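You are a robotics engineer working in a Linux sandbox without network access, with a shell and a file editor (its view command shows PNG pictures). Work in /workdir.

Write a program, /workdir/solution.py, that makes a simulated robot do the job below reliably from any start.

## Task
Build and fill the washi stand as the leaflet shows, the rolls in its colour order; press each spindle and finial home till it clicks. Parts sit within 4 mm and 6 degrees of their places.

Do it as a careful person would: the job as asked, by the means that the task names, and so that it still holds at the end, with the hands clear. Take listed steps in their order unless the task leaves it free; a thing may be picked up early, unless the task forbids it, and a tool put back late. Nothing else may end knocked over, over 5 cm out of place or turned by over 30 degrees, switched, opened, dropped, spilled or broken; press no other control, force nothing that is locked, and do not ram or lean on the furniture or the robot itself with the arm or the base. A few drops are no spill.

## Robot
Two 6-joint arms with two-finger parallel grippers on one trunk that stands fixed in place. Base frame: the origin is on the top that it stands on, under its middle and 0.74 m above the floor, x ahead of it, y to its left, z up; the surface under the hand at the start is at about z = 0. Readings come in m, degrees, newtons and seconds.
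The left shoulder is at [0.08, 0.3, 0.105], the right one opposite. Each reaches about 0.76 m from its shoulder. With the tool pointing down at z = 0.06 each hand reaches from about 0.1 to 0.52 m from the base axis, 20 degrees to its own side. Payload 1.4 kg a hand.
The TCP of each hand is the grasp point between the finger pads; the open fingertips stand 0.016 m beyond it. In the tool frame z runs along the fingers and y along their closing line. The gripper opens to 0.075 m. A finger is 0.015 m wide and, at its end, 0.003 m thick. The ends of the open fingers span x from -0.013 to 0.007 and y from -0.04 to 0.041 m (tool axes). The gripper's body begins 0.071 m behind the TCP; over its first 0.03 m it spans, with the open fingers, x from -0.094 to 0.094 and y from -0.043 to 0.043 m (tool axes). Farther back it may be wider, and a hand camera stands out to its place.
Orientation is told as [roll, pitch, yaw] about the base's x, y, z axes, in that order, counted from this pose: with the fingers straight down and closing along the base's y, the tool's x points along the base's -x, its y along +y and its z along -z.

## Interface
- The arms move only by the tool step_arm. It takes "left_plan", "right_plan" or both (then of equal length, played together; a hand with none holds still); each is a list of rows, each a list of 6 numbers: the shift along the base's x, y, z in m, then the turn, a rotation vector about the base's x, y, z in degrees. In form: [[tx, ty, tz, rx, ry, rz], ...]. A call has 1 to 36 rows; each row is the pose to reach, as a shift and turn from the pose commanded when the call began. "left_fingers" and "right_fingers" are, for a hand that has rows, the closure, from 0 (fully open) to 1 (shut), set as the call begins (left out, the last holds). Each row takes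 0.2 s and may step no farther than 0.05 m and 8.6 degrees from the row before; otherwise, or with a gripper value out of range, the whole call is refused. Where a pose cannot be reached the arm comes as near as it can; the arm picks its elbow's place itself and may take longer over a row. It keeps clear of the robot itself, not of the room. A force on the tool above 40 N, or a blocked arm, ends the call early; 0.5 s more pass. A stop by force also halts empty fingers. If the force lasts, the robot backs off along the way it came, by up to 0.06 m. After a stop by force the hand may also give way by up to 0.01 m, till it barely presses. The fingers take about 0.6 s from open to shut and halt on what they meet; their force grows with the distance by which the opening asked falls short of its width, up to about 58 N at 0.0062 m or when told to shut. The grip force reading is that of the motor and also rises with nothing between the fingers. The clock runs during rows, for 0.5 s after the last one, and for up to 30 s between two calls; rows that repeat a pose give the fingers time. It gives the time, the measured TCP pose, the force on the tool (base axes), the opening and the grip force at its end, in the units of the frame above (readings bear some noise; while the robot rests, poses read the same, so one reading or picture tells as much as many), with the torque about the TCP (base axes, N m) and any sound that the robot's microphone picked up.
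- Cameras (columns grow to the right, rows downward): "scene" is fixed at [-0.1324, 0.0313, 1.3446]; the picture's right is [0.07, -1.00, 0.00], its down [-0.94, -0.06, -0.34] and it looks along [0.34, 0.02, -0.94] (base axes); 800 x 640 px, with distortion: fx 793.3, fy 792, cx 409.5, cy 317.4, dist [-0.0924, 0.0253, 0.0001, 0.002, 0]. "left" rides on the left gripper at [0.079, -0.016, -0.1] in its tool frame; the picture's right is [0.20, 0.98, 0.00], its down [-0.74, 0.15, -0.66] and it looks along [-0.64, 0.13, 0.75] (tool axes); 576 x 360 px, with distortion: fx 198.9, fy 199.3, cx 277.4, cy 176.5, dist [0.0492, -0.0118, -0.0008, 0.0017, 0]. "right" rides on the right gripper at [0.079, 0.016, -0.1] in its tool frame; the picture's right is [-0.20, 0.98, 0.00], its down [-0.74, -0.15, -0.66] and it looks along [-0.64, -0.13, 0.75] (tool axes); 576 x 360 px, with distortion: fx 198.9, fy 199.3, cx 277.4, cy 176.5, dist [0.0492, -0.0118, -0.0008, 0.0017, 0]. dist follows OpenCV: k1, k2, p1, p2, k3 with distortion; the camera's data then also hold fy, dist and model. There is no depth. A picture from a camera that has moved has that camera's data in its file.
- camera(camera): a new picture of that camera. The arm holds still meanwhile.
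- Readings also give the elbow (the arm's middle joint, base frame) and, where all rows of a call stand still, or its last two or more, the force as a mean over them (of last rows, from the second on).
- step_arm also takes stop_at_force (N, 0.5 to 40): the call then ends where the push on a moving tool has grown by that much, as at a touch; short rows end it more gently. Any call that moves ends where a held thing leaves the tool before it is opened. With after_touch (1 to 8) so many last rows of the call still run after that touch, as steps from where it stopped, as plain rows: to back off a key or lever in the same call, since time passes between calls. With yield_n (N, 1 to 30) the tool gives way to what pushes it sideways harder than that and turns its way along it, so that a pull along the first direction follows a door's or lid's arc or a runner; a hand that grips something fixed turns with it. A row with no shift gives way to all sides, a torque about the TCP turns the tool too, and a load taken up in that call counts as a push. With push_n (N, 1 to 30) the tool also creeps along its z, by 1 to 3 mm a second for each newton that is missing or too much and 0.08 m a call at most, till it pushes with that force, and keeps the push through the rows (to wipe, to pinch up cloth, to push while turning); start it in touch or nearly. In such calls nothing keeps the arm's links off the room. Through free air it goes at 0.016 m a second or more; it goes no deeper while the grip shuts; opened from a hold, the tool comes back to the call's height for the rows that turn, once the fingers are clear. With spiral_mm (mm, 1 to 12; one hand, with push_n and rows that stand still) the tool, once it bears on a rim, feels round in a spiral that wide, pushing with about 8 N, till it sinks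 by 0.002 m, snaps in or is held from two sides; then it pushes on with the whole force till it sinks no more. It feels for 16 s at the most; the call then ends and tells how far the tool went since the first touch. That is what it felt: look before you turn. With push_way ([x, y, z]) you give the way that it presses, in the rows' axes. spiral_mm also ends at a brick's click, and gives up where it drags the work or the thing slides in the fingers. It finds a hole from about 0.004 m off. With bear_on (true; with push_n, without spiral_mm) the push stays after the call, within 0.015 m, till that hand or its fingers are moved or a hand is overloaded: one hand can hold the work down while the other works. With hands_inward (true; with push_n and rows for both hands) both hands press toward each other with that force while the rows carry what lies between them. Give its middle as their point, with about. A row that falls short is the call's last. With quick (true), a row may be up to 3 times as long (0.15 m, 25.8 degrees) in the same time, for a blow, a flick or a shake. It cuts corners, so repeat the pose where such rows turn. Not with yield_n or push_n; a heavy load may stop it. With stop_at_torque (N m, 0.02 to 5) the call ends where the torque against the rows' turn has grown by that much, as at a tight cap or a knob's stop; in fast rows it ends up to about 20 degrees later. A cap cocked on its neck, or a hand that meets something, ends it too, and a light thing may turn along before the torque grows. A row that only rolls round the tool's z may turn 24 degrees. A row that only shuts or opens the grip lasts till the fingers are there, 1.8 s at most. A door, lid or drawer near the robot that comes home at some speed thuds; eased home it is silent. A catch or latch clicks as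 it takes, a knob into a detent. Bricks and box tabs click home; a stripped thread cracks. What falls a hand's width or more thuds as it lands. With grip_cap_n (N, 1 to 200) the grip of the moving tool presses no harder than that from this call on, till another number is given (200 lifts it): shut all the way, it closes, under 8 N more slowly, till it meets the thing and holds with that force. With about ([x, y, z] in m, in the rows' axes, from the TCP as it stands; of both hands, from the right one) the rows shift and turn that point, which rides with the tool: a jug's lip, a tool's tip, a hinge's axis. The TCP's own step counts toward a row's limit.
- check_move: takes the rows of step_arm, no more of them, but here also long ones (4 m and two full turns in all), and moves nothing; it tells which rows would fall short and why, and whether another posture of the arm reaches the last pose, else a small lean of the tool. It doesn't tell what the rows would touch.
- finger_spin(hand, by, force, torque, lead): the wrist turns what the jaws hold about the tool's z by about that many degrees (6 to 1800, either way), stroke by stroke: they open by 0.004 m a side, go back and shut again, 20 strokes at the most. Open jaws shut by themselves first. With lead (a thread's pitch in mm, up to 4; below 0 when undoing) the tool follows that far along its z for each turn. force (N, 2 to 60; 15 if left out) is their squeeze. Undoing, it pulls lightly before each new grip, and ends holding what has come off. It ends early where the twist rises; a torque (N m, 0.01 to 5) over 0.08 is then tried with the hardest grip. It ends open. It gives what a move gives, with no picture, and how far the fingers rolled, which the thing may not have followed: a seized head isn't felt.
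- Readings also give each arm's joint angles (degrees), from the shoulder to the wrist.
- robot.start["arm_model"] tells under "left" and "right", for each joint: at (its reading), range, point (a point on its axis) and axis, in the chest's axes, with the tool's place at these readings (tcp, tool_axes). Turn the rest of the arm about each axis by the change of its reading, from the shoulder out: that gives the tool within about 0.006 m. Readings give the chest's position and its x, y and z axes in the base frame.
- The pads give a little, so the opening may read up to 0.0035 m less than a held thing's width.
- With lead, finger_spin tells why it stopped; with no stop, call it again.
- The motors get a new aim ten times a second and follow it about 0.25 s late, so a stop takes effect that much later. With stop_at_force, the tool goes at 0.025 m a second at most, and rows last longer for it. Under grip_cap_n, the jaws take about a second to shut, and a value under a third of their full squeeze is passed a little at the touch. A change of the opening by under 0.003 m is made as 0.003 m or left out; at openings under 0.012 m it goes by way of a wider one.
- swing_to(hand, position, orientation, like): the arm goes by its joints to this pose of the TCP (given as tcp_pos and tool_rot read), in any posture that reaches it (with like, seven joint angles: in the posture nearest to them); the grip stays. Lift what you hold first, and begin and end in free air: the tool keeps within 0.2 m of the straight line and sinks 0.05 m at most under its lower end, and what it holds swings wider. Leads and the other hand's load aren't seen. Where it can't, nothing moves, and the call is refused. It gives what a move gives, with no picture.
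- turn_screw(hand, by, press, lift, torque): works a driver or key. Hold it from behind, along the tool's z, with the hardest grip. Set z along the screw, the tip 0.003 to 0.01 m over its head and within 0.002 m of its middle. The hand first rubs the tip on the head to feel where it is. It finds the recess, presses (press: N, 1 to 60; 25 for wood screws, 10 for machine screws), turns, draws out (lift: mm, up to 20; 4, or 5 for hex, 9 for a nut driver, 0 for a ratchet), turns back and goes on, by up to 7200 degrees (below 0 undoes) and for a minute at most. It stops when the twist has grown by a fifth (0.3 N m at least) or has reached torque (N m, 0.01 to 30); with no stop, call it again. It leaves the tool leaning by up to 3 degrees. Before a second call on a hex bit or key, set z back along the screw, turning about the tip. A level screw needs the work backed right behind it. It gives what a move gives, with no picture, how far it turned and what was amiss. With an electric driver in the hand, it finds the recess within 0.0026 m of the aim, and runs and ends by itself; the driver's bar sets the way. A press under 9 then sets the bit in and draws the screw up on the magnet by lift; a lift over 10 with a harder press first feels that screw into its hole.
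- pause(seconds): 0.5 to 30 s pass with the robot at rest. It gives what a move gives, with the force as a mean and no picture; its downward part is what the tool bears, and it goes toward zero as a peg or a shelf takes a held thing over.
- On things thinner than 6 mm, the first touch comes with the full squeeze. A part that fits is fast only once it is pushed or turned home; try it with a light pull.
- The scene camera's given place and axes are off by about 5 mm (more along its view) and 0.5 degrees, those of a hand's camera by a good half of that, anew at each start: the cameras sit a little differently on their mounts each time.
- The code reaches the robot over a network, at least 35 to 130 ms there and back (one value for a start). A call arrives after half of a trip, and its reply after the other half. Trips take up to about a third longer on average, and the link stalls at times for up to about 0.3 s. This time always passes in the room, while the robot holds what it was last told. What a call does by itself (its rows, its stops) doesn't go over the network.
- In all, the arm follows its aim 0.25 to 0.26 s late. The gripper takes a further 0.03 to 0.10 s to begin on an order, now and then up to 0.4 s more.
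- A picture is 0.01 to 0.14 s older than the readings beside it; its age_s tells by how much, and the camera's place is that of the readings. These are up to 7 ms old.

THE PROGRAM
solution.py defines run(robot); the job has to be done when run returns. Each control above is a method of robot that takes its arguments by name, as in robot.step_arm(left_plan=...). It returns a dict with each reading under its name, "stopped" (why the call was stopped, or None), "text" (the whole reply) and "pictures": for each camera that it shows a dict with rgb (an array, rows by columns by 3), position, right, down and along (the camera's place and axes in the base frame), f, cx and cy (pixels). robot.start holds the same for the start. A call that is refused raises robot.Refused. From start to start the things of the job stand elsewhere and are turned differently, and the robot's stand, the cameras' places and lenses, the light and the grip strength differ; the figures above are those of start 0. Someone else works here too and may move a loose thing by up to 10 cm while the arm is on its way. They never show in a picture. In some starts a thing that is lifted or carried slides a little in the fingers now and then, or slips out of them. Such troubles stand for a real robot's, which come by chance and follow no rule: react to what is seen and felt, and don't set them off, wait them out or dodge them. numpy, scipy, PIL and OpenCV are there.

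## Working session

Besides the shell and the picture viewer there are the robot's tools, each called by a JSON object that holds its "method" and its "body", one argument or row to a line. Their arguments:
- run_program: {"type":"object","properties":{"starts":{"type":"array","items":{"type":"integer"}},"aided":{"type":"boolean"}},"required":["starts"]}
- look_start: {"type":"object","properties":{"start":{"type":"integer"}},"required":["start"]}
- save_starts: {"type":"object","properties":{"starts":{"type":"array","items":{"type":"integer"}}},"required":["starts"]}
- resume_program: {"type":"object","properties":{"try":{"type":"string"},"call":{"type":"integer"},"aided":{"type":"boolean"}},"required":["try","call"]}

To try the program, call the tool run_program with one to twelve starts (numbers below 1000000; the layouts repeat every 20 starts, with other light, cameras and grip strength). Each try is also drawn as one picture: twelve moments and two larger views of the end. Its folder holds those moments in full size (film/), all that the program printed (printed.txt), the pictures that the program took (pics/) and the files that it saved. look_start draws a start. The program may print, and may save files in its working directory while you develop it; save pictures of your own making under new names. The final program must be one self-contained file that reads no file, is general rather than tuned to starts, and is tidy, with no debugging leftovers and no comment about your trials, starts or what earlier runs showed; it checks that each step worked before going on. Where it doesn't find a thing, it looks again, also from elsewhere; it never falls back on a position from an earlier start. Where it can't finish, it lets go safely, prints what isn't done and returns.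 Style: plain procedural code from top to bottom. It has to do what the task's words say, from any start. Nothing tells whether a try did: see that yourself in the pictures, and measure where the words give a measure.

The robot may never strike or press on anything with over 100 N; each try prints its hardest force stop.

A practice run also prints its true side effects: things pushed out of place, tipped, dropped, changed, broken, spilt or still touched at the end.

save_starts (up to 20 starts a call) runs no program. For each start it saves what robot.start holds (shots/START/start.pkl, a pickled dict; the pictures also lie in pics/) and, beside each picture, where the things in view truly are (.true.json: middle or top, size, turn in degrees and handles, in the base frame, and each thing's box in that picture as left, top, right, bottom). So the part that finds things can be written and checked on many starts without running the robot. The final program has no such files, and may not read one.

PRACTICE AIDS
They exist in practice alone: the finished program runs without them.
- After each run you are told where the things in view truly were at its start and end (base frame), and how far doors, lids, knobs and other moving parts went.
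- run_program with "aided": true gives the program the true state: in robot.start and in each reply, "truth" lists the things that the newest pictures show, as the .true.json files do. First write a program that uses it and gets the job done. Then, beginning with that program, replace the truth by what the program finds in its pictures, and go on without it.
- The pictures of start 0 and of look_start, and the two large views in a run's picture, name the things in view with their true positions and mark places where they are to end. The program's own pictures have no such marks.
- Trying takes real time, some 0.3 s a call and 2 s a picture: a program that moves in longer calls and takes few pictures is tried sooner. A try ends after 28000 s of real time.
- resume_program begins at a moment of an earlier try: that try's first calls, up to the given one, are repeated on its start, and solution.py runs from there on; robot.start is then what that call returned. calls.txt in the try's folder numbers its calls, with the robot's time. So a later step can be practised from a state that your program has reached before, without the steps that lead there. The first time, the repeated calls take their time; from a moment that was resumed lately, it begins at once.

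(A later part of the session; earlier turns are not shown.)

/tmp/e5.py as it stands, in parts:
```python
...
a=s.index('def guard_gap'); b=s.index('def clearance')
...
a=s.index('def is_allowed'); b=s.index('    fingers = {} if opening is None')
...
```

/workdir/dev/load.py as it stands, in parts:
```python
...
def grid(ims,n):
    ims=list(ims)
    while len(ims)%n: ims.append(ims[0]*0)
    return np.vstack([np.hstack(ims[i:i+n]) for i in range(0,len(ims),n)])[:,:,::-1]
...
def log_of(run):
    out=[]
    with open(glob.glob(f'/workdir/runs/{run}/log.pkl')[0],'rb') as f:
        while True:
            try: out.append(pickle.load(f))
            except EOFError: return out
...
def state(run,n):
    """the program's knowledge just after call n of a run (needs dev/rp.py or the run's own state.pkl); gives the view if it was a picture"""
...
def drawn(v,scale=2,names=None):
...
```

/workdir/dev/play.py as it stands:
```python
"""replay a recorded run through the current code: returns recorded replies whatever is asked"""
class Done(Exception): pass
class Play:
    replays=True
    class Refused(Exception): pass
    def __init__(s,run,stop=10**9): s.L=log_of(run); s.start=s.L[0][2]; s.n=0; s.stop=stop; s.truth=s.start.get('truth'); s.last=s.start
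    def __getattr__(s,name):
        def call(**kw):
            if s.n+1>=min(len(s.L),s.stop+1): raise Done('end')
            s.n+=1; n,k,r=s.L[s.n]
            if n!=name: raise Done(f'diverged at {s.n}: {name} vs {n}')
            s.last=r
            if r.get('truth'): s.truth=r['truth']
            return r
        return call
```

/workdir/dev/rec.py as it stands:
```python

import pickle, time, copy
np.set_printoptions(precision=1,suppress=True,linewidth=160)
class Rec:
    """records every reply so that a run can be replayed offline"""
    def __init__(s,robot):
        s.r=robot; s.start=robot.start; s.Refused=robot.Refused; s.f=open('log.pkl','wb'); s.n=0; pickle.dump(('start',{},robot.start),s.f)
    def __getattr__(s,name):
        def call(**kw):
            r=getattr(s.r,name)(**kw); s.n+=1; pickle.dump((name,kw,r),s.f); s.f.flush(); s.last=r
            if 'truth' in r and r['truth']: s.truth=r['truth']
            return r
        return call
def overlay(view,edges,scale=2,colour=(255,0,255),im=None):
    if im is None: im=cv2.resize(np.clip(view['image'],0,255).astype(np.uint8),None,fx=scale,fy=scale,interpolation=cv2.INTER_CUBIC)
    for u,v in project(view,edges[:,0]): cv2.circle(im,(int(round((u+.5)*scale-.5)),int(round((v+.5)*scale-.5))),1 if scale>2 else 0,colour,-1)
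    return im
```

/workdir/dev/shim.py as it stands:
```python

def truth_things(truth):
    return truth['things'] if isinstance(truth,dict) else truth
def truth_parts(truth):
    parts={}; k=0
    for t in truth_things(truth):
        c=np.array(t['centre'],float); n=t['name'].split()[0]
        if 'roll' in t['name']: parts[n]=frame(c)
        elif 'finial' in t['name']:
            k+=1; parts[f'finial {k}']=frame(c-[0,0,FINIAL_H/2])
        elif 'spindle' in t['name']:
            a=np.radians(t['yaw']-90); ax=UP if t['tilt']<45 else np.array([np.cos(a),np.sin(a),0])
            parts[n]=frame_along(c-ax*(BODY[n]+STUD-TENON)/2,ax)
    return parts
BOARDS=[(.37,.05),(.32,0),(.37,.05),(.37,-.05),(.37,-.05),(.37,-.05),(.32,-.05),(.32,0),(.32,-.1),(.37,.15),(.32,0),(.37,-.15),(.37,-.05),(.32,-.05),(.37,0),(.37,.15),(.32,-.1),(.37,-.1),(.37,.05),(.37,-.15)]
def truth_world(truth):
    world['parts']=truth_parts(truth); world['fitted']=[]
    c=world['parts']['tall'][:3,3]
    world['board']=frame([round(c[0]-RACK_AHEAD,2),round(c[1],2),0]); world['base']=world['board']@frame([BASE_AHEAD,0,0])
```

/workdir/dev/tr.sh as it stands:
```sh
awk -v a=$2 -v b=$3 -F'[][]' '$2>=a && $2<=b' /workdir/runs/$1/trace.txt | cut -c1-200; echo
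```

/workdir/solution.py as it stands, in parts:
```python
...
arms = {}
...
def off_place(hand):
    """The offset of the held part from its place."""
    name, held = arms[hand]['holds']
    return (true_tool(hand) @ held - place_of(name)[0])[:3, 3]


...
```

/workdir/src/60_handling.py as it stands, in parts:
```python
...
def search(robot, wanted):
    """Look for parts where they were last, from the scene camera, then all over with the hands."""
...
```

{"method": "run_program", "body": {
  "starts": [56,76,96,61,73,79]
}}

```text
start 56: the program ran to its end; ended at 1366 s after 668 calls; force stops 1, the hardest at 90 N; side effects: none; picture: runs/024_start56/film.png
truly, at the start (base frame, m): pink washi roll middle [0.364, -0.186, 0.015], turned -105.0 degrees; red washi roll middle [0.145, -0.042, 0.012], turned 133.0 degrees; orange washi roll middle [0.113, -0.19, 0.008], turned -66.0 degrees; yellow washi roll middle [0.152, 0.115, 0.013], turned 69.0 degrees; green washi roll middle [0.451, -0.294, 0.015], turned -77.0 degrees; teal washi roll middle [0.334, -0.028, 0.015], turned -26.0 degrees; blue washi roll middle [0.374, 0.257, 0.011], turned -58.0 degrees; purple washi roll middle [0.214, -0.424, 0.015], turned -78.0 degrees; black washi roll middle [0.036, -0.175, 0.008], turned -8.0 degrees; white washi roll middle [0.334, 0.107, 0.015], turned -163.0 degrees; short beech spindle middle [0.464, -0.062, 0.02], turned 180.0 degrees; walnut finial middle [0.448, 0.253, 0.015], turned -73.0 degrees; medium beech spindle middle [0.394, 0.089, 0.02], turned 171.0 degrees; walnut finial middle [0.292, -0.489, 0.012], turned -148.0 degrees; tall beech spindle middle [0.425, -0.1, 0.06], turned 90.0 degrees; walnut finial middle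 [0.357, 0.04, 0.019], turned 11.0 degrees
truly, at the end (base frame, m): pink washi roll middle [0.245, -0.024, 0.037], turned 74.0 degrees; red washi roll middle [0.246, -0.021, 0.052], turned 84.0 degrees; orange washi roll middle [0.243, -0.096, 0.075], turned -4.0 degrees; yellow washi roll middle [0.152, 0.115, 0.013], turned 69.0 degrees; green washi roll middle [0.451, -0.294, 0.015], turned -77.0 degrees; teal washi roll middle [0.334, -0.028, 0.015], turned -26.0 degrees; blue washi roll middle [0.374, 0.257, 0.011], turned -58.0 degrees; purple washi roll middle [0.214, -0.424, 0.015], turned -78.0 degrees; black washi roll middle [0.036, -0.175, 0.008], turned -8.0 degrees; white washi roll middle [0.334, 0.107, 0.015], turned -163.0 degrees; short beech spindle middle [0.245, -0.022, 0.044], turned -139.0 degrees; walnut finial middle [0.448, 0.253, 0.015], turned -73.0 degrees; medium beech spindle middle [0.245, -0.1, 0.051], turned -167.0 degrees; walnut finial middle [0.292, -0.489, 0.012], turned -148.0 degrees; tall beech spindle middle [0.245, -0.178, 0.066], turned 100.0 degrees; walnut finial middle [0.357, 0.04, 0.019], turned 12.0 degrees
[236] orange: it is not seen in its place
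[251] orange: it is not where it was
[258] orange: it is not where it was
[271] orange: it could not be made out from close by
[337] orange: it could not be made out from close by
[419] orange: it could not be made out from close by
[569] orange: it could not be made out from close by
[643] orange: it is nowhere to be seen
[667] orange: it could not be made out from close by
[667] Stopped: orange could not be put in its place. Not done: orange, yellow, green, teal, blue, purple, black, white, finial 1, finial 2, finial 3

start 76: the program ran to its end; ended at 1003 s after 634 calls; force stops 0; side effects: none; picture: runs/024_start76/film.png
truly, at the start (base frame, m): pink washi roll middle [0.364, -0.186, 0.015], turned -105.0 degrees; red washi roll middle [0.145, -0.042, 0.012], turned 133.0 degrees; orange washi roll middle [0.113, -0.19, 0.008], turned -66.0 degrees; yellow washi roll middle [0.152, 0.115, 0.013], turned 69.0 degrees; green washi roll middle [0.451, -0.294, 0.015], turned -77.0 degrees; teal washi roll middle [0.334, -0.028, 0.015], turned -26.0 degrees; blue washi roll middle [0.374, 0.257, 0.011], turned -58.0 degrees; purple washi roll middle [0.214, -0.424, 0.015], turned -78.0 degrees; black washi roll middle [0.036, -0.175, 0.008], turned -8.0 degrees; white washi roll middle [0.334, 0.107, 0.015], turned -163.0 degrees; short beech spindle middle [0.464, -0.062, 0.02], turned 180.0 degrees; walnut finial middle [0.448, 0.253, 0.015], turned -73.0 degrees; medium beech spindle middle [0.394, 0.089, 0.02], turned 171.0 degrees; walnut finial middle [0.292, -0.489, 0.012], turned -148.0 degrees; tall beech spindle middle [0.425, -0.1, 0.06], turned 90.0 degrees; walnut finial middle [0.357, 0.04, 0.019], turned 11.0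 degrees
truly, at the end (base frame, m): pink washi roll middle [0.245, -0.023, 0.037], turned 75.0 degrees; red washi roll middle [0.246, -0.023, 0.052], turned 133.0 degrees; orange washi roll middle [0.246, -0.099, 0.037], turned -9.0 degrees; yellow washi roll middle [0.245, -0.099, 0.052], turned 7.0 degrees; green washi roll middle [0.246, -0.101, 0.067], turned -26.0 degrees; teal washi roll middle [0.245, -0.18, 0.037], turned -167.0 degrees; blue washi roll middle [0.245, -0.177, 0.052], turned -60.0 degrees; purple washi roll middle [0.246, -0.179, 0.067], turned -12.0 degrees; black washi roll middle [0.247, -0.178, 0.082], turned -25.0 degrees; white washi roll middle [0.244, -0.178, 0.097], turned -144.0 degrees; walnut finial middle [0.245, -0.178, 0.12], turned -72.0 degrees; walnut finial middle [0.245, -0.1, 0.09], turned 152.0 degrees; tall beech spindle middle [0.245, -0.178, 0.066], turned 100.0 degrees; walnut finial middle [0.245, -0.022, 0.075], turned 169.0 degrees; marble base middle [0.245, -0.1, 0.018], turned -90.0 degrees; tape project board middle [0.32, -0.1, 0.012], turned -90.0 degrees
[216] red: it is not where it was
[402] black: the fingers do not get down round it
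[416] black: it slipped from the fingers
[432] black: it slipped from the fingers
[582] finial 3: it slipped from the fingers
[633] The stand is built and filled.

start 96: the program ran to its end; ended at 997 s after 640 calls; force stops 0; side effects: none; picture: runs/024_start96/film.png
truly, at the start (base frame, m): pink washi roll middle [0.364, -0.186, 0.015], turned -105.0 degrees; red washi roll middle [0.145, -0.042, 0.012], turned 133.0 degrees; orange washi roll middle [0.113, -0.19, 0.008], turned -66.0 degrees; yellow washi roll middle [0.152, 0.115, 0.013], turned 69.0 degrees; green washi roll middle [0.451, -0.294, 0.015], turned -77.0 degrees; teal washi roll middle [0.334, -0.028, 0.015], turned -26.0 degrees; blue washi roll middle [0.374, 0.257, 0.011], turned -58.0 degrees; purple washi roll middle [0.214, -0.424, 0.015], turned -78.0 degrees; black washi roll middle [0.036, -0.175, 0.008], turned -8.0 degrees; white washi roll middle [0.334, 0.107, 0.015], turned -163.0 degrees; short beech spindle middle [0.464, -0.062, 0.02], turned 180.0 degrees; walnut finial middle [0.448, 0.253, 0.015], turned -73.0 degrees; medium beech spindle middle [0.394, 0.089, 0.02], turned 171.0 degrees; walnut finial middle [0.292, -0.489, 0.012], turned -148.0 degrees; tall beech spindle middle [0.425, -0.1, 0.06], turned 90.0 degrees; walnut finial middle [0.357, 0.04, 0.019], turned 11.0 degrees
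truly, at the end (base frame, m): pink washi roll middle [0.245, -0.024, 0.037], turned 84.0 degrees; red washi roll middle [0.245, -0.023, 0.052], turned -48.0 degrees; orange washi roll middle [0.247, -0.1, 0.037], turned -9.0 degrees; yellow washi roll middle [0.245, -0.099, 0.052], turned 6.0 degrees; green washi roll middle [0.244, -0.101, 0.067], turned -26.0 degrees; teal washi roll middle [0.245, -0.178, 0.037], turned -167.0 degrees; blue washi roll middle [0.245, -0.177, 0.052], turned -62.0 degrees; purple washi roll middle [0.246, -0.179, 0.067], turned -9.0 degrees; black washi roll middle [0.244, -0.178, 0.082], turned 8.0 degrees; white washi roll middle [0.244, -0.178, 0.097], turned -173.0 degrees; walnut finial middle [0.245, -0.178, 0.12], turned -71.0 degrees; walnut finial middle [0.245, -0.1, 0.09], turned 153.0 degrees; tall beech spindle middle [0.245, -0.178, 0.066], turned 100.0 degrees; walnut finial middle [0.245, -0.022, 0.075], turned 167.0 degrees; marble base middle [0.245, -0.1, 0.018], turned -90.0 degrees; tape project board middle [0.32, -0.1, 0.012], turned -90.0 degrees
[406] black: the fingers do not get down round it
[424] black: the fingers did not close on it
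[639] The stand is built and filled.

start 61: the program ran to its end; ended at 853 s after 550 calls; force stops 0; side effects: none; picture: runs/024_start61/film.png
truly, at the start (base frame, m): pink washi roll middle [0.327, -0.181, 0.015], turned 123.0 degrees; red washi roll middle [0.326, 0.359, 0.011], turned -148.0 degrees; orange washi roll middle [0.142, -0.062, 0.011], turned 66.0 degrees; yellow washi roll middle [0.15, 0.178, 0.012], turned 50.0 degrees; green washi roll middle [0.453, -0.211, 0.015], turned 156.0 degrees; teal washi roll middle [0.376, 0.15, 0.015], turned -29.0 degrees; blue washi roll middle [0.251, 0.355, 0.012], turned 69.0 degrees; purple washi roll middle [0.223, -0.32, 0.015], turned 120.0 degrees; black washi roll middle [0.023, -0.143, 0.008], turned 73.0 degrees; white washi roll middle [0.3, 0.18, 0.015], turned -75.0 degrees; short beech spindle middle [0.466, 0.049, 0.02], turned -19.0 degrees; walnut finial middle [0.436, 0.336, 0.019], turned -36.0 degrees; medium beech spindle middle [0.473, 0.003, 0.02], turned 161.0 degrees; walnut finial middle [0.223, -0.157, 0.019], turned -151.0 degrees; tall beech spindle middle [0.425, 0.0, 0.06], turned 90.0 degrees; walnut finial middle [0.376, -0.029, 0.019], turned 85.0 degrees
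truly, at the end (base frame, m): pink washi roll middle [0.245, 0.077, 0.037], turned 31.0 degrees; red washi roll middle [0.245, 0.08, 0.052], turned 71.0 degrees; orange washi roll middle [0.245, 0.0, 0.037], turned -138.0 degrees; yellow washi roll middle [0.245, 0.001, 0.052], turned -121.0 degrees; green washi roll middle [0.245, -0.001, 0.067], turned -157.0 degrees; teal washi roll middle [0.245, -0.076, 0.037], turned 64.0 degrees; blue washi roll middle [0.245, -0.076, 0.052], turned -93.0 degrees; purple washi roll middle [0.245, -0.078, 0.067], turned -50.0 degrees; black washi roll middle [0.245, -0.079, 0.082], turned -167.0 degrees; white washi roll middle [0.246, -0.077, 0.097], turned -96.0 degrees; walnut finial middle [0.245, -0.078, 0.12], turned -95.0 degrees; walnut finial middle [0.245, 0.0, 0.09], turned 90.0 degrees; walnut finial middle [0.245, 0.078, 0.075], turned 134.0 degrees; marble base middle [0.245, 0.0, 0.018], turned -90.0 degrees; tape project board middle [0.32, 0.0, 0.012], turned -90.0 degrees; folded red t-shirt middle [0.15, -0.737, 0.035], turned -89.0 degrees
[549] The stand is built and filled.

start 73: the program ran to its end; ended at 814 s after 522 calls; force stops 0; side effects: none; picture: runs/024_start73/film.png
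truly, at the start (base frame, m): pink washi roll middle [0.329, -0.202, 0.015], turned 126.0 degrees; red washi roll middle [0.471, 0.228, 0.015], turned -105.0 degrees; orange washi roll middle [0.339, -0.47, 0.008], turned 28.0 degrees; yellow washi roll middle [0.148, 0.155, 0.012], turned 65.0 degrees; green washi roll middle [0.421, -0.227, 0.015], turned 111.0 degrees; teal washi roll middle [0.347, -0.014, 0.015], turned -121.0 degrees; blue washi roll middle [0.147, 0.243, 0.012], turned 122.0 degrees; black washi roll middle [0.265, -0.41, 0.011], turned 92.0 degrees; white washi roll middle [0.324, -0.117, 0.015], turned 170.0 degrees; short beech spindle middle [0.439, 0.096, 0.02], turned 155.0 degrees; walnut finial middle [0.238, 0.279, 0.019], turned -95.0 degrees; medium beech spindle middle [0.472, 0.038, 0.02], turned -25.0 degrees; walnut finial middle [0.154, -0.224, 0.017], turned 115.0 degrees; tall beech spindle middle [0.425, -0.05, 0.06], turned 90.0 degrees; walnut finial middle [0.375, 0.06, 0.019], turned 148.0 degrees; tape project board middle [0.32, -0.05, 0.012], turned -90.0 degrees
truly, at the end (base frame, m): pink washi roll middle [0.244, 0.028, 0.037], turned 20.0 degrees; red washi roll middle [0.246, 0.028, 0.052], turned -136.0 degrees; orange washi roll middle [0.245, -0.05, 0.037], turned 120.0 degrees; yellow washi roll middle [0.244, -0.051, 0.052], turned -101.0 degrees; green washi roll middle [0.246, -0.049, 0.067], turned 130.0 degrees; teal washi roll middle [0.245, -0.128, 0.037], turned -140.0 degrees; blue washi roll middle [0.247, -0.128, 0.052], turned -39.0 degrees; purple washi roll middle [0.246, -0.128, 0.067], turned 99.0 degrees; black washi roll middle [0.245, -0.128, 0.082], turned -67.0 degrees; white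 washi roll middle [0.245, -0.127, 0.097], turned 131.0 degrees; walnut finial middle [0.245, 0.028, 0.075], turned 35.0 degrees; medium beech spindle middle [0.246, -0.05, 0.051], turned 159.0 degrees; walnut finial middle [0.246, -0.05, 0.09], turned -60.0 degrees; walnut finial middle [0.246, -0.128, 0.12], turned 148.0 degrees; marble base middle [0.246, -0.05, 0.018], turned -90.0 degrees; tape project board middle [0.32, -0.05, 0.012], turned -90.0 degrees
[291] green: it is not where it was
[521] The stand is built and filled.

start 79: the program ran to its end; ended at 981 s after 603 calls; force stops 0; side effects: none; picture: runs/024_start79/film.png
truly, at the start (base frame, m): pink washi roll middle [0.431, -0.209, 0.015], turned -141.0 degrees; red washi roll middle [0.343, 0.076, 0.015], turned -38.0 degrees; orange washi roll middle [0.311, -0.387, 0.015], turned 78.0 degrees; yellow washi roll middle [0.348, 0.195, 0.013], turned -175.0 degrees; green washi roll middle [0.46, -0.359, 0.015], turned -97.0 degrees; teal washi roll middle [0.411, -0.056, 0.015], turned -68.0 degrees; blue washi roll middle [0.279, 0.196, 0.013], turned 118.0 degrees; purple washi roll middle [0.419, -0.511, 0.011], turned -135.0 degrees; black washi roll middle [0.179, -0.321, 0.008], turned 135.0 degrees; white washi roll middle [0.468, 0.056, 0.015], turned -122.0 degrees; short beech spindle middle [0.52, -0.08, 0.02], turned 140.0 degrees; walnut finial middle [0.217, 0.135, 0.019], turned 84.0 degrees; medium beech spindle middle [0.493, -0.274, 0.02], turned -131.0 degrees; walnut finial middle [0.226, -0.504, 0.015], turned 11.0 degrees; tall beech spindle middle [0.475, -0.15, 0.06], turned 90.0 degrees; walnut finial middle [0.427, -0.119, 0.019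], turned 153.0 degrees
truly, at the end (base frame, m): walnut finial middle [0.295, -0.15, 0.09], turned 44.0 degrees; walnut finial middle [0.295, -0.228, 0.12], turned 172.0 degrees; marble base middle [0.295, -0.15, 0.018], turned -90.0 degrees; tape project board middle [0.37, -0.15, 0.012], turned -90.0 degrees
[35] short: it is not where it was
[602] The stand is built and filled.
```

```bash
cd /workdir; bash dev/tr.sh 024_start56 195 275 | cut -c1-220
```

```text
[195]   sink 11 short 0.2 off [-0.4  1.5 11.2] F [-0.8 -1.9 -0.2]
[196]   sink 1 short 1.2 off [-0.5  1.2  2.2] F [ 0.3 -0.8  0.1]
[199]    look r 544/0.90 0.2d 0.6mm stand 279/0.88 
[199]    in place red True 136 m0.93 [0.9 0.9 0.3] c0.95
[199] DONE red t 63
[201]    look r 277/0.95 0.3d 0.9mm stand 160/0.83 
[201]    spot right  ['black', 'orange'] missing []
[201]  plan orange 0.85 left at [ 100.8 -189.4    7.6] ax [-0.0, -0.0, 1.0] lean 35 w43 o59 
[206]    look l 273/0.92 0.6d 5.6mm stand 140/0.88 
[206]    refit 59 m0.80 c0.88 [ 0.4 -0.1 -0.3]
[210]   gripped orange 0.0425 off [-0.2  0.1 -2.1]
[212]    look l 289/0.93 0.7d 5.4mm stand 156/0.89 
[212]    hold 110 m0.84/0.86 s0.50 shift 8.3
[214]    look l 716/0.68 0.4d 2.4mm stand 362/0.76 
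[214]    hold 109 m0.87/0.87 s0.70 shift 0.2
[224]   sink 41 short -4.7 off [-0.1  3.3 36.3] F [-0.3 -0.7  2.7]
[226]   sink 1 short 24.4 off [ 1.1 -2.3 25.8] F [-3.6  5.  15.8]
[227]   STOP None stopped in row 1 (left hand): the force on the tool passed its limit at 90 N (the readings are from after the stop); the commanded pose is now the measured one ['add_part']
[229]    look l 841/0.67 0.3d 2.1mm stand 458/0.67 
[229]    in place orange False 78 m-0.10 [ 0.4  2.8 -2.5] c0.06
[232]    look r 854/0.78 0.3d 0.5mm stand 520/0.65 
[232]    in place orange False 96 m0.37 [1.  1.6 0.7] c0.14
[234]    look r 954/0.76 0.2d 1.1mm stand 498/0.61 
[234]    in place orange False 93 m0.23 [1.8 0.2 0.3] c0.08
[236]    look r 926/0.76 0.1d 0.9mm stand 511/0.70 
[236]    in place orange False 79 m0.33 [1.2 0.4 0.7] c0.18
[236] !! orange: it is not seen in its place
[238]    look r 873/0.77 0.1d 0.7mm stand 537/0.65 
[238]    in place orange False 89 m0.40 [1.3 1.8 0.9] c0.14
[240]    look r 981/0.76 0.2d 0.9mm stand 523/0.62 
[240]    in place orange False 94 m0.15 [0.5 0.3 0.2] c0.08
[242]    look r 946/0.77 0.2d 0.7mm stand 523/0.71 
[242]    in place orange False 78 m0.38 [1.2 0.1 0.5] c0.18
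[244]    look r 813/0.78 0.1d 1.2mm stand 461/0.66 
[244]    spot right  ['orange'] missing []
[246]    look r 899/0.72 0.1d 0.4mm stand 512/0.61 
[246]    spot right  ['teal', 'orange'] missing []
[246]  plan orange 0.84 left at [260.  -78.3  36.6] ax [-0.0, 0.0, 1.0] lean 35 w43 o59 
[251]    look l 837/0.60 0.3d 1.8mm stand 420/0.62 
[251]    refit -0 m0.20 c0.08 [ -4.4 -17.6   0.4]
[251]    spot left  ['teal'] missing ['orange']
[251] !! orange: it is not where it was
[254]    look r 900/0.74 0.1d 0.7mm stand 517/0.64 
[254]    spot right  ['teal', 'orange'] missing []
[254]  plan orange 0.91 right at [258.9 -78.8  36.6] ax [-0.0, 0.0, 1.0] lean -5 w43 o59 
[258]    look r 1097/0.79 0.2d 0.8mm stand 786/0.82 
[258]    refit 0 m0.71 c0.58 [ -9.9 -17.9  -0. ]
[258]    spot right  ['teal'] missing ['orange']
[258] !! orange: it is not where it was
[261]    look r 902/0.76 0.2d 0.8mm stand 519/0.64 
[261]    spot right  ['teal'] missing ['orange']
[263]    look r 751/0.76 0.2d 0.8mm stand 332/0.61 
[263]    spot right  ['teal'] missing ['orange']
[265]    look r 1007/0.77 0.1d 1.2mm stand 702/0.79 
[265]    spot right  ['teal'] missing ['orange']
[267]    look r 799/0.81 0.2d 2.2mm stand 404/0.64 
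[267]    spot right  ['teal'] missing ['orange']
[269]    look r 1011/0.78 0.3d 0.3mm stand 700/0.78 
[269]    spot right  ['teal'] missing ['orange']
[271]    look r 795/0.80 0.2d 1.7mm stand 396/0.65 
[271]    spot right  ['teal'] missing ['orange']
[271] !! orange: it could not be made out from close by
[273]    spot scene  [] missing ['orange']
[273]    spot scene odd [] missing ['orange']
[275]    look r 136/0.89 1.0d 5.8mm stand 0/0.00 
[275]    spot right  [] missing ['orange']
[275]    spot right odd [] missing ['orange']
```

```bash
cd /workdir; bash dev/tr.sh 024_start76 385 470 | cut -c1-200; echo; bash dev/tr.sh 024_start96 390 460 | cut -c1-200
```

```text
[385]    look r 807/0.86 0.3d 1.1mm stand 292/0.84 
[385]    in place purple True 78 m0.92 [ 1.1 -1.3  0.3] c0.64
[385] DONE purple t 106
[387]    look r 461/0.73 0.8d 2.9mm stand 250/0.70 
[387]    spot right  ['black'] missing []
[387]  plan black 0.21 left at [  41.3 -166.2    7.2] ax [0.0, 0.0, 1.0] lean 20 w10 o26 RELAY
[390]   NOT ALLOWED left hand would fall short: row 27, 28 (row 27: the arm would meet the other arm; short by 0.004 m and 0.0 degrees; another posture of the arm reaches the last pose)
[390]  plan black 0.16 left at [  41.3 -166.2    7.2] ax [0.0, 0.0, 1.0] lean 40 w43 o59 
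[394]    look l 210/0.91 0.9d 6.5mm stand 49/0.94 
[394]    refit 57 m0.82 c0.82 [-0.7 -0.7 -0.2]
[402] !! black: the fingers do not get down round it
[405]    look r 445/0.75 0.7d 2.7mm stand 234/0.68 
[405]    spot right  ['black'] missing []
[405]  plan black 0.09 right at [  41.3 -166.     7.2] ax [-0.0, 0.0, 1.0] lean -15 w43 o59 
[407]   NOT ALLOWED right hand would fall short: row 28, 31, 32, 33 (row 28: the arm would meet the robot's body; short by 0.004 m and 0.0 degrees; another posture of the arm reaches the last pose)
[407]  plan black 0.04 right at [  41.3 -166.     7.2] ax [-0.0, 0.0, 1.0] lean 15 w10 o26 RELAY
[411]    look r 209/0.91 0.6d 3.3mm stand 44/0.91 
[411]    refit 74 m0.91 c0.91 [-0.8 -1.2 -0.1]
[415]   gripped black 0.0112 off [ 0.3 -0.3  0.3]
[416] !! black: it slipped from the fingers
[419]    look l 456/0.87 0.7d 5.8mm stand 292/0.69 
[419]    spot left  ['black'] missing []
[422]    look r 463/0.73 0.7d 3.0mm stand 253/0.70 
[422]    spot right  ['black'] missing []
[422]  plan black 0.11 right at [  37.2 -167.4    7.2] ax [0.0, 0.0, 1.0] lean 15 w10 o26 RELAY
[426]    look r 196/0.91 0.6d 2.8mm stand 43/0.86 
[426]    refit 70 m0.88 c0.90 [-0.9 -0.8 -0.1]
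[431]   gripped black 0.0109 off [-0.5 -0.7  0.5]
[432] !! black: it slipped from the fingers
[435]    look l 471/0.87 0.8d 5.5mm stand 310/0.70 
[435]    spot left  ['black'] missing []
[440]    look r 465/0.85 0.8d 3.3mm stand 283/0.80 
[440]    spot right  ['black'] missing []
[440]  plan black 0.81 right at [  29.8 -146.     7.2] ax [-0.0, 0.0, 1.0] lean -20 w43 o59 
[444]    look r 57/1.00 0.3d 1.7mm stand 0/0.00 UNSETTLED
[444]    refit 62 m0.89 c0.86 [-4.7  3.   0.5]
[447]   gripped black 0.0417 off [ 0.  -0.7 -0.6]
[449]    look r 65/1.00 0.3d 1.9mm stand 0/0.00 
[449]    hold 132 m0.88/0.86 s0.89 shift 2.8
[451]    look r 731/0.85 0.3d 0.7mm stand 281/0.81 
[451]    hold 132 m0.77/0.81 s0.87 shift 0.1
[457]   sink 26 short 0.2 off [-2.4  0.1 26.2] F [-0.3  0.4  0.5]
[458]   sink 1 short -0.9 off [-2.   0.2  0.1] F [-0.1  0.5  0.2]
[461]    look r 798/0.84 0.4d 0.9mm stand 352/0.80 
[461]    in place black True 91 m0.93 [-1.  -1.1 -0.3] c0.65
[461] DONE black t 142
[464]    look l 543/0.84 0.5d 1.7mm stand 307/0.81 
[464]    spot left  ['white', 'finial 1'] missing []
[464]  plan white 0.92 right at [339.9 115.9  14.8] ax [-0.01, 0.0, 1.0] lean -30 w43 o59 
[469]    look r 525/0.89 0.7d 6.3mm stand 273/0.88 
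[469]    refit 75 m0.99 c0.93 [ 0.2 -0.2  0.3]


[391]    look r 788/0.79 0.4d 1.4mm stand 308/0.81 
[391]    in place purple True 83 m0.90 [ 1.3 -0.8  0.1] c0.63
[391] DONE purple t 99
[393]    look r 437/0.73 0.8d 3.1mm stand 231/0.64 
[393]    spot right  ['black'] missing []
[393]  plan black 0.26 left at [  44.2 -164.9    7.1] ax [0.0, 0.0, 1.0] lean 45 w43 o59 
[398]    look l 179/0.85 0.9d 5.0mm stand 26/0.75 
[398]    refit 44 m0.76 c0.67 [-2.6 -3.9  0.7]
[406] !! black: the fingers do not get down round it
[411]    look r 418/0.74 0.7d 2.7mm stand 213/0.68 
[411]    spot right  ['black'] missing []
[411]  plan black 0.19 left at [  44.1 -164.9    7.1] ax [0.0, 0.0, 1.0] lean 20 w10 o26 RELAY
[414]   NOT ALLOWED left hand would fall short: row 24, 27, 28 (row 24: the arm would meet the other arm; short by 0.005 m and 1.0 degrees; another posture of the arm reaches the last pose)
[414]  plan black 0.01 right at [  44.1 -164.9    7.1] ax [0.0, 0.0, 1.0] lean 5 w10 o26 RELAY
[416]   NOT ALLOWED right hand would fall short: row 18 (row 18: the arm would meet the robot's body; short by 0.017 m and 279.0 degrees; another posture of the arm reaches the last pose)
[416]  plan black 0.01 right at [  44.1 -164.9    7.1] ax [0.0, 0.0, 1.0] lean 5 w10 o26 RELAY
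[420]    look r 0/0.00 0.0d 0.0mm stand 0/0.00 UNSETTLED
[420]    refit 52 m0.79 c0.79 [-3.3  2.4  0.2]
[424] !! black: the fingers did not close on it
[427]    look r 433/0.76 0.7d 2.8mm stand 243/0.76 
[427]    spot right  ['black'] missing []
[427]  plan black 0.34 right at [  43.4 -162.4    7.1] ax [0.0, 0.0, 1.0] lean -15 w43 o59 
[431]    look r 188/1.00 0.7d 3.3mm stand 56/0.97 
[431]    refit 63 m0.87 c0.84 [-1.2 -0.5  0. ]
[439]   gripped black 0.0418 off [-0.9  0.2 -0.1]
[441]    look r 199/1.00 0.6d 3.1mm stand 65/0.97 
[441]    hold 144 m0.80/0.81 s0.74 shift 4.3
[443]    look r 656/0.77 0.3d 1.0mm stand 269/0.73 
[443]    hold 144 m0.77/0.76 s0.76 shift 0.2
[449]   sink 26 short -1.0 off [-2.5 -1.1 25. ] F [-0.2 -1.7  1.9]
[450]   sink 1 short -0.4 off [-2.  -0.5  0.6] F [2.2 1.9 1.9]
[453]    look r 738/0.78 0.4d 0.7mm stand 364/0.72 
[453]    in place black True 90 m0.89 [-1.3 -0.2 -0.7] c0.69
[453] DONE black t 129
[456]    look l 458/0.81 0.4d 1.8mm stand 243/0.81 
[456]    spot left  ['white', 'finial 1'] missing []
[456]  plan white 0.93 right at [344.1 115.4  14.8] ax [-0.01, 0.01, 1.0] lean -30 w43 o59 
```

```bash
cd /workdir; export OMP_NUM_THREADS=1 OPENBLAS_NUM_THREADS=1; python3 dev/rp.py runs/024_start56/solution.py 024_start56 260; python3 - <<'E'
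exec(open('dev/load.py').read())
ims=[]
for n in (206,212,214,229):
    v=state('024_start56',n); im=drawn(v,2)[160:720,230:930]; ims.append(im)
    h=v['name']; print(n,arms[h]['holds'] and (arms[h]['holds'][1][:3,2],arms[h]['holds'][1][:3,3]*1000), v['tool'][:3,2],v['tool'][:3,1])
cv2.imwrite('/tmp/a.png',grid(ims,2))
L=log_of('024_start56')
for n in list(range(207,230)):
    name,kw,r=L[n]
    if name!='step_arm': continue
    h='right' if 'right_plan' in kw else 'left'
    state('024_start56',n)
    print(n,np.round(np.array(kw[h+'_plan'][-1])*[1000,1000,1000,1,1,1],1),kw.get(h+'_fingers'),r[h+'_tcp_pos'],r[h+'_tool_rot'],r[h+'_wrist_force'],r[h+'_width'],r[h+'_grasp_force'],arms[h]['holds'] and off_place(h)*1000,' | '.join(l for l in r['text'].split('\n') if 'meet' in l or 'stop' in l or 'short' in l)[:200])
E
```

```text
end
206 None [-0.28 -0.49 -0.82] [ 0.86 -0.51  0.  ]
212 (array([-0.59,  0.  , -0.8 ]), array([-6.64,  0.31, 20.26])) [-0.27 -0.49 -0.83] [ 0.89 -0.47 -0.01]
214 (array([-0.59,  0.  , -0.81]), array([-6.77,  0.42, 20.3 ])) [ 0.2  -0.57 -0.8 ] [0.94 0.33 0.  ]
229 None [ 0.18 -0.5  -0.85] [ 0.94  0.34 -0.  ]
207 [ -0.5  -2.8 -23.3  -0.4   0.3   2.7] None [0.1258, -0.1727, 0.043] [-3.2, -33.7, -115.1] [0.4, -0.1, 0.1] 0.0593 0.1 None 
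208 [ 0.6  2.3 -6.6  0.5 -0.4  0.2] None [0.1274, -0.1713, 0.0357] [-2.7, -32.8, -114.7] [1.4, -2.0, 0.5] 0.0593 0.1 None 
209 [ -1.    1.  -17.7  -0.1   0.3  -0.5] None [0.1263, -0.1697, 0.0192] [-3.1, -33.0, -114.9] [-0.2, -1.6, 3.2] 0.059 0.0 None 
210 [0. 0. 0. 0. 0. 0.] 1.0 [0.1266, -0.1702, 0.0195] [-3.1, -33.1, -114.8] [1.1, -5.6, 1.6] 0.0425 15.2 None 
211 [-0.   0.2 55.1 -0.  -0.   0. ] None [0.1259, -0.1689, 0.0669] [-3.5, -32.6, -114.6] [0.6, -6.4, 0.7] 0.0425 15.5 [-132.29  -89.86   18.47] 
213 [120.3  93.5  55.1  -1.6  -1.7  47.8] None [0.2432, -0.0761, 0.1273] [-1.3, -34.4, -68.4] [0.2, -0.5, 0.8] 0.0425 15.5 [-3.05 -2.77 84.13] 
215 [  4.6   2.  -22.9   0.8   0.3   0.7] None [0.2494, -0.0731, 0.1051] [-1.2, -33.5, -67.6] [-0.6, -0.4, 1.3] 0.0425 15.9 [ 2.77  0.71 60.45] 
216 [-2.6 -0.6 -1.4  0.1 -0.  -0.4] None [0.2478, -0.074, 0.1032] [-1.3, -33.6, -67.7] [-0.8, -0.5, 0.8] 0.0425 14.9 [ 1.19 -0.28 58.73] 
217 [-1.1  0.3  0.3  0.2 -0.1 -0.3] None [0.2463, -0.0733, 0.102] [-1.1, -33.3, -68.1] [1.1, 0.5, 0.1] 0.0425 15.6 [-0.35  0.39 57.47] 
218 [ 0.3 -0.4  1.5 -0.1 -0.   0. ] None [0.2462, -0.0733, 0.102] [-1.1, -33.2, -68.1] [-1.0, 1.9, -0.6] 0.0425 15.4 [-0.41  0.39 57.47] 
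219 [ 0.4 -0.4  1.4 -0.2 -0.1  0. ] None [0.2471, -0.0748, 0.1029] [-1.1, -33.6, -68.1] [1.1, -0.9, 0.6] 0.0425 15.5 [ 0.58 -1.16 58.62] 
220 [-0.6  1.1  0.5  0.2  0.1  0. ] None [0.2467, -0.0736, 0.1027] [-1.2, -33.4, -68.0] [0.7, -1.0, -0.4] 0.0425 15.7 [ 0.21  0.05 58.39] 
221 [  0.   -0.  -17.4   0.    0.    0. ] None [0.2467, -0.0739, 0.0913] [-1.1, -33.9, -68.0] [-0.4, -0.1, 0.2] 0.0425 15.6 [ 0.46 -0.34 47.55] 
222 [-3.4  7.1 -9.1  2.2  1.   0.1] None [0.2465, -0.0737, 0.0908] [-0.9, -33.9, -68.2] [-0.9, 3.0, 1.2] 0.0425 16.0 [ 0.28 -0.14 47.08] 
223 [-3.5  7.3 -8.7  2.2  1.   0. ] None [0.2468, -0.0735, 0.0905] [-0.9, -33.8, -68.3] [1.3, 0.0, 5.1] 0.0425 15.1 [ 0.57  0.06 46.74] 
224 [-3.6  7.5 -8.3  2.2  1.   0. ] None [0.2462, -0.0704, 0.0806] [-0.9, -32.6, -68.4] [-0.3, -0.7, 2.7] 0.0415 13.7 [-0.07  3.29 36.31] 
225 [  0.  -0. -35.   0.   0.   0.] None [0.2464, -0.0743, 0.0733] [-0.8, -34.8, -68.3] [-2.3, 4.3, 15.5] 0.0418 14.4 [ 0.36 -0.88 30.31] 
226 [-3.7  7.6 -8.8  2.1  1.   0. ] None [0.2471, -0.0757, 0.0686] [-0.7, -35.1, -68.3] [-3.6, 5.0, 15.8] 0.0418 14.9 [ 1.13 -2.29 25.78] 
227 [0. 0. 0. 0. 0. 0.] 0.29999999999999993 [0.2439, -0.0698, 0.0458] [-1.5, -31.2, -67.8] [-1.4, 1.1, 0.3] 0.0528 0.1 None stops so far: 1, the hardest at 90 N | stopped in row 1 (left hand): the force on the tool passed its limit at 90 N (the readings are from after the stop); the commanded pose is now the measured one
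228 [ 0.2  0.2 79.1 -0.  -0.   0. ] None [0.2424, -0.0645, 0.1175] [-1.6, -29.6, -68.0] [0.8, 0.0, 0.3] 0.0528 0.3 None stops so far: 1, the hardest at 90 N
```

View /tmp/a.png

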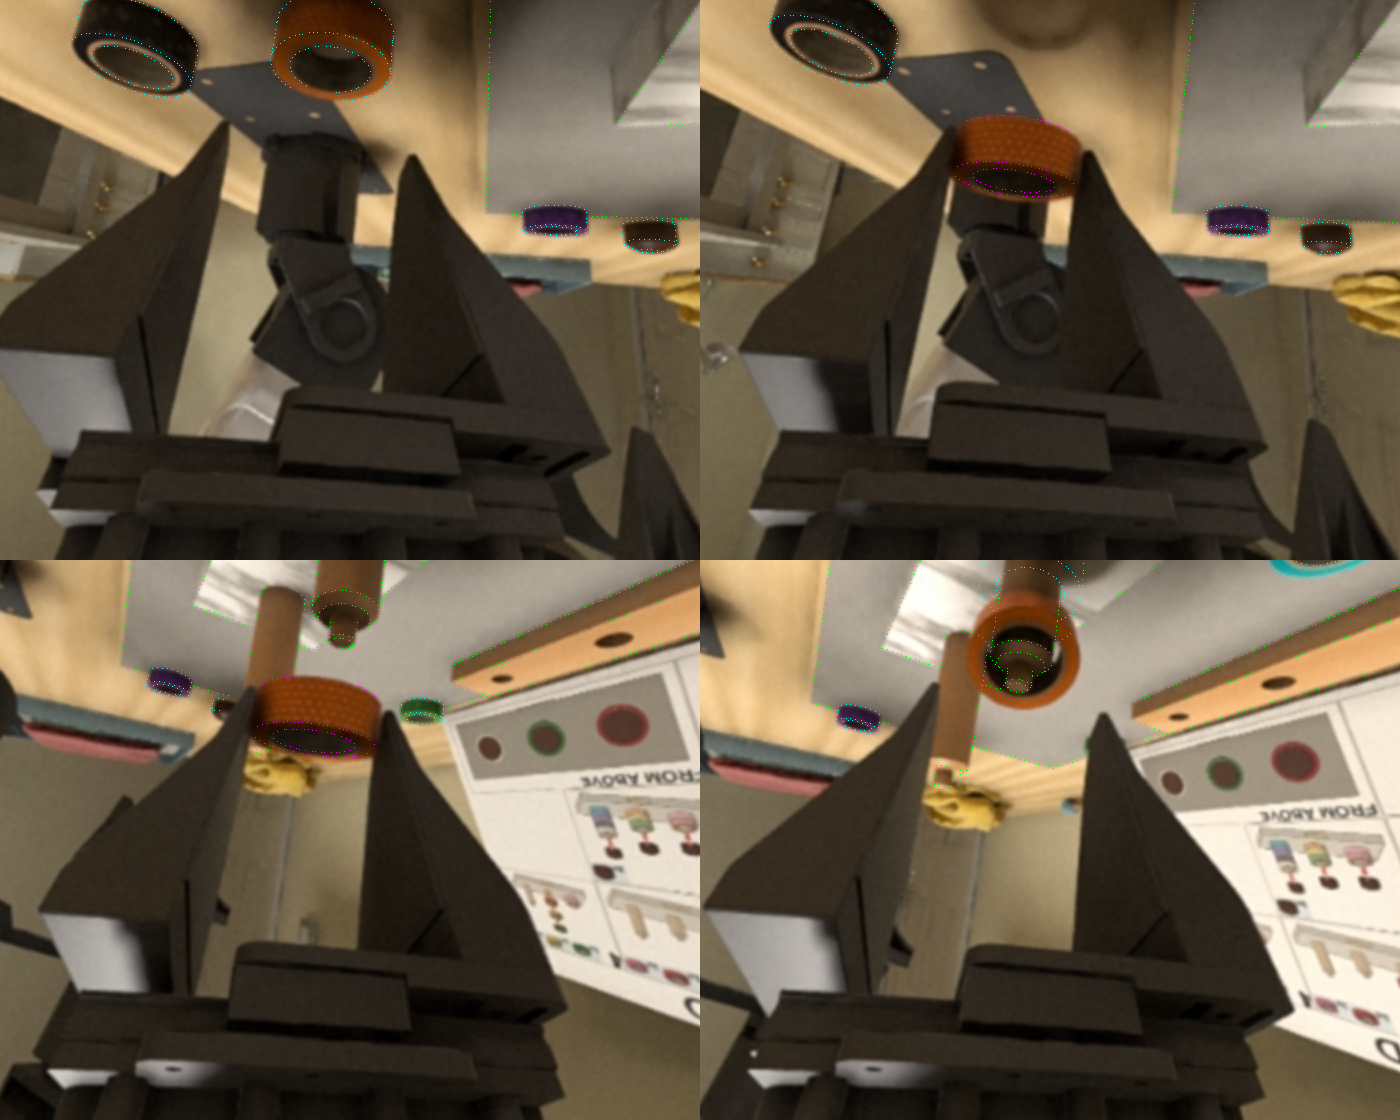

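```bash
cd /workdir; export OMP_NUM_THREADS=1 OPENBLAS_NUM_THREADS=1; python3 - <<'E'
import re,glob,numpy as np
s=[];s1=[];F=[];sh=[]
for f in sorted(glob.glob('runs/01[1-7]*/trace.txt')+glob.glob('runs/024*/trace.txt')):
    L=open(f).read().split('\n'); cur=None
    for i,l in enumerate(L):
        m=re.search(r'plan (\w+)',l)
        if m: cur=m.group(1)
        m=re.search(r'sink (\d+) short (-?[\d.]+)',l)
        if m and cur not in ('short','medium','tall','finial') and 'sink' in L[i-1]: s.append((float(m.group(2)),f[5:16],l[:6],cur))
        m=re.search(r'press (\w+) lever ([\d.]+) h (-?[\d.]+) F \[(.*?)\]',l)
        if m: F.append(float(m.group(4).split()[2]))
        m=re.search(r'hold .* shift ([\d.]+)',l)
        if m and float(m.group(1))>5.5: sh.append((float(m.group(1)),f[5:16],l[:6],cur))
print(len(s),sorted(s)[-12:]); print(np.percentile(F,[0,10,50,90,99,100])); print(sorted(sh))
E
sed -n 1,252p src/20_edges.py | grep -n "def " ; cat dev/holds.py | head -30; cat dev/play.py
```

```text
366 [(3.0, '016_start12', '[378] ', 'black'), (3.1, '014_start10', '[269] ', 'teal'), (3.5, '011_start1/', '[260] ', 'pink'), (3.7, '011_start13', '[265] ', 'pink'), (3.9, '017_start41', '[300] ', 'yellow'), (4.0, '011_start1/', '[326] ', 'yellow'), (4.0, '024_start73', '[353] ', 'blue'), (4.1, '014_start12', '[314] ', 'blue'), (4.3, '011_start6/', '[260] ', 'green'), (4.9, '017_start57', '[165] ', 'pink'), (6.2, '013_start9/', '[396] ', 'white'), (24.4, '024_start56', '[226] ', 'orange')]
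[ 3.9   9.8  12.6  17.64 19.17 19.5 ]
[(5.6, '017_start58', '[418] ', 'black'), (5.6, '024_start61', '[242] ', 'red'), (5.8, '014_start11', '[277] ', 'yellow'), (5.8, '014_start12', '[332] ', 'purple'), (5.8, '016_start12', '[345] ', 'purple'), (6.4, '017_start40', '[478] ', 'finial'), (6.5, '013_start9/', '[476] ', 'finial'), (6.5, '017_start41', '[223] ', 'red'), (6.6, '016_start16', '[430] ', 'black'), (6.9, '014_start16', '[284] ', 'green'), (7.5, '011_start13', '[453] ', 'black'), (8.3, '024_start56', '[212] ', 'orange'), (10.1, '016_start12', '[465] ', 'finial'), (10.1, '016_start39', '[480] ', 'finial'), (11.0, '011_start13', '[724] ', 'finial'), (13.6, '014_start12', '[400] ', 'finial'), (17.6, '014_start12', '[134] ', 'tall')]
6:def line(start, end, wood=np.zeros(3)):
13:def circle(centre, radius):
20:def rectangle(half, height, wood_inside=0):
26:def carried(pose, outline):
30:def part_outline(name, pose, eye, wood=0.0):
53:def board_outline(board):
59:def base_outline(base):
66:def slopes_of(image):
70:def with_wood(view, wood):
77:def make_view(name, picture):
94:def project(view, points):
105:def point_at(view, pixel, height):
113:def in_picture(view, points):
119:def sample(image, pixels):
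126:def visible_edges(view, outline, solids):
137:def as_seen(view, edges):
145:def grain_wanted(normals, wood):
151:def pixel_slopes(view, points, pivot):
158:def edge_offsets(view, pixels, normals, wood, reach):
177:def rough_fit(view, edges, pivot, spread):
199:def fit(view, edges_after, pivot, spread):
231:def spread_of(degrees, millimetres, axes=np.eye(3)):
239:def middle_of(name, pose):
244:def fit_part(view, name, pose, spread, solids, wood=0.0, pivot=None):
246:    def edges_after(motion):
"""dump the state before every measure_hold of a run"""
import sys,pickle,copy
sys.path.insert(0,'/workdir/dev')
from rp import replay
for run in sys.argv[1:]:
    S={}; out=[]
    def keep(G,n,r,*a):
        S['last']=(n,{k:x for k,x in r.items() if k in ('name','camera','blockers','focal','centre','lens','tool','settled')},copy.deepcopy(G['world']),copy.deepcopy(G['arms']))
    def mh(G,n,r,view,hand,doubt=1): out.append((*S['last'],doubt,r,G['arms'][hand]['holds'][1].copy()))
    G=replay(f'/workdir/runs/{run}/solution.py',run,10**6,{'look':keep,'measure_hold':mh})
    pickle.dump(out,open(f'/tmp/holds/{run}.pkl','wb')); print(run,len(out),G.get('why'),flush=True)
"""replay a recorded run through the current code: returns recorded replies whatever is asked"""
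class Done(Exception): pass
class Play:
    replays=True
    class Refused(Exception): pass
    def __init__(s,run,stop=10**9): s.L=log_of(run); s.start=s.L[0][2]; s.n=0; s.stop=stop; s.truth=s.start.get('truth'); s.last=s.start
    def __getattr__(s,name):
        def call(**kw):
            if s.n+1>=min(len(s.L),s.stop+1): raise Done('end')
            s.n+=1; n,k,r=s.L[s.n]
            if n!=name: raise Done(f'diverged at {s.n}: {name} vs {n}')
            s.last=r
            if r.get('truth'): s.truth=r['truth']
            return r
        return call
```

```bash
cd /workdir; export OMP_NUM_THREADS=1 OPENBLAS_NUM_THREADS=1; ls /tmp/holds; (python3 dev/holds.py 024_start56 017_start41 024_start61 017_start40 > /tmp/h1.txt &  python3 dev/holds.py 016_start39 016_start12 016_start16 >/tmp/h2.txt; wait); cat /tmp/h1.txt /tmp/h2.txt
```

```text
011_start13.pkl
013_start3.pkl
013_start9.pkl
014_start12.pkl
014_start16.pkl
014_start18.pkl
016_start12.pkl
016_start39.pkl
Still running in the background as job /tmp/bash_jobs.1000/b066a6a30090 (pid 9107).
```

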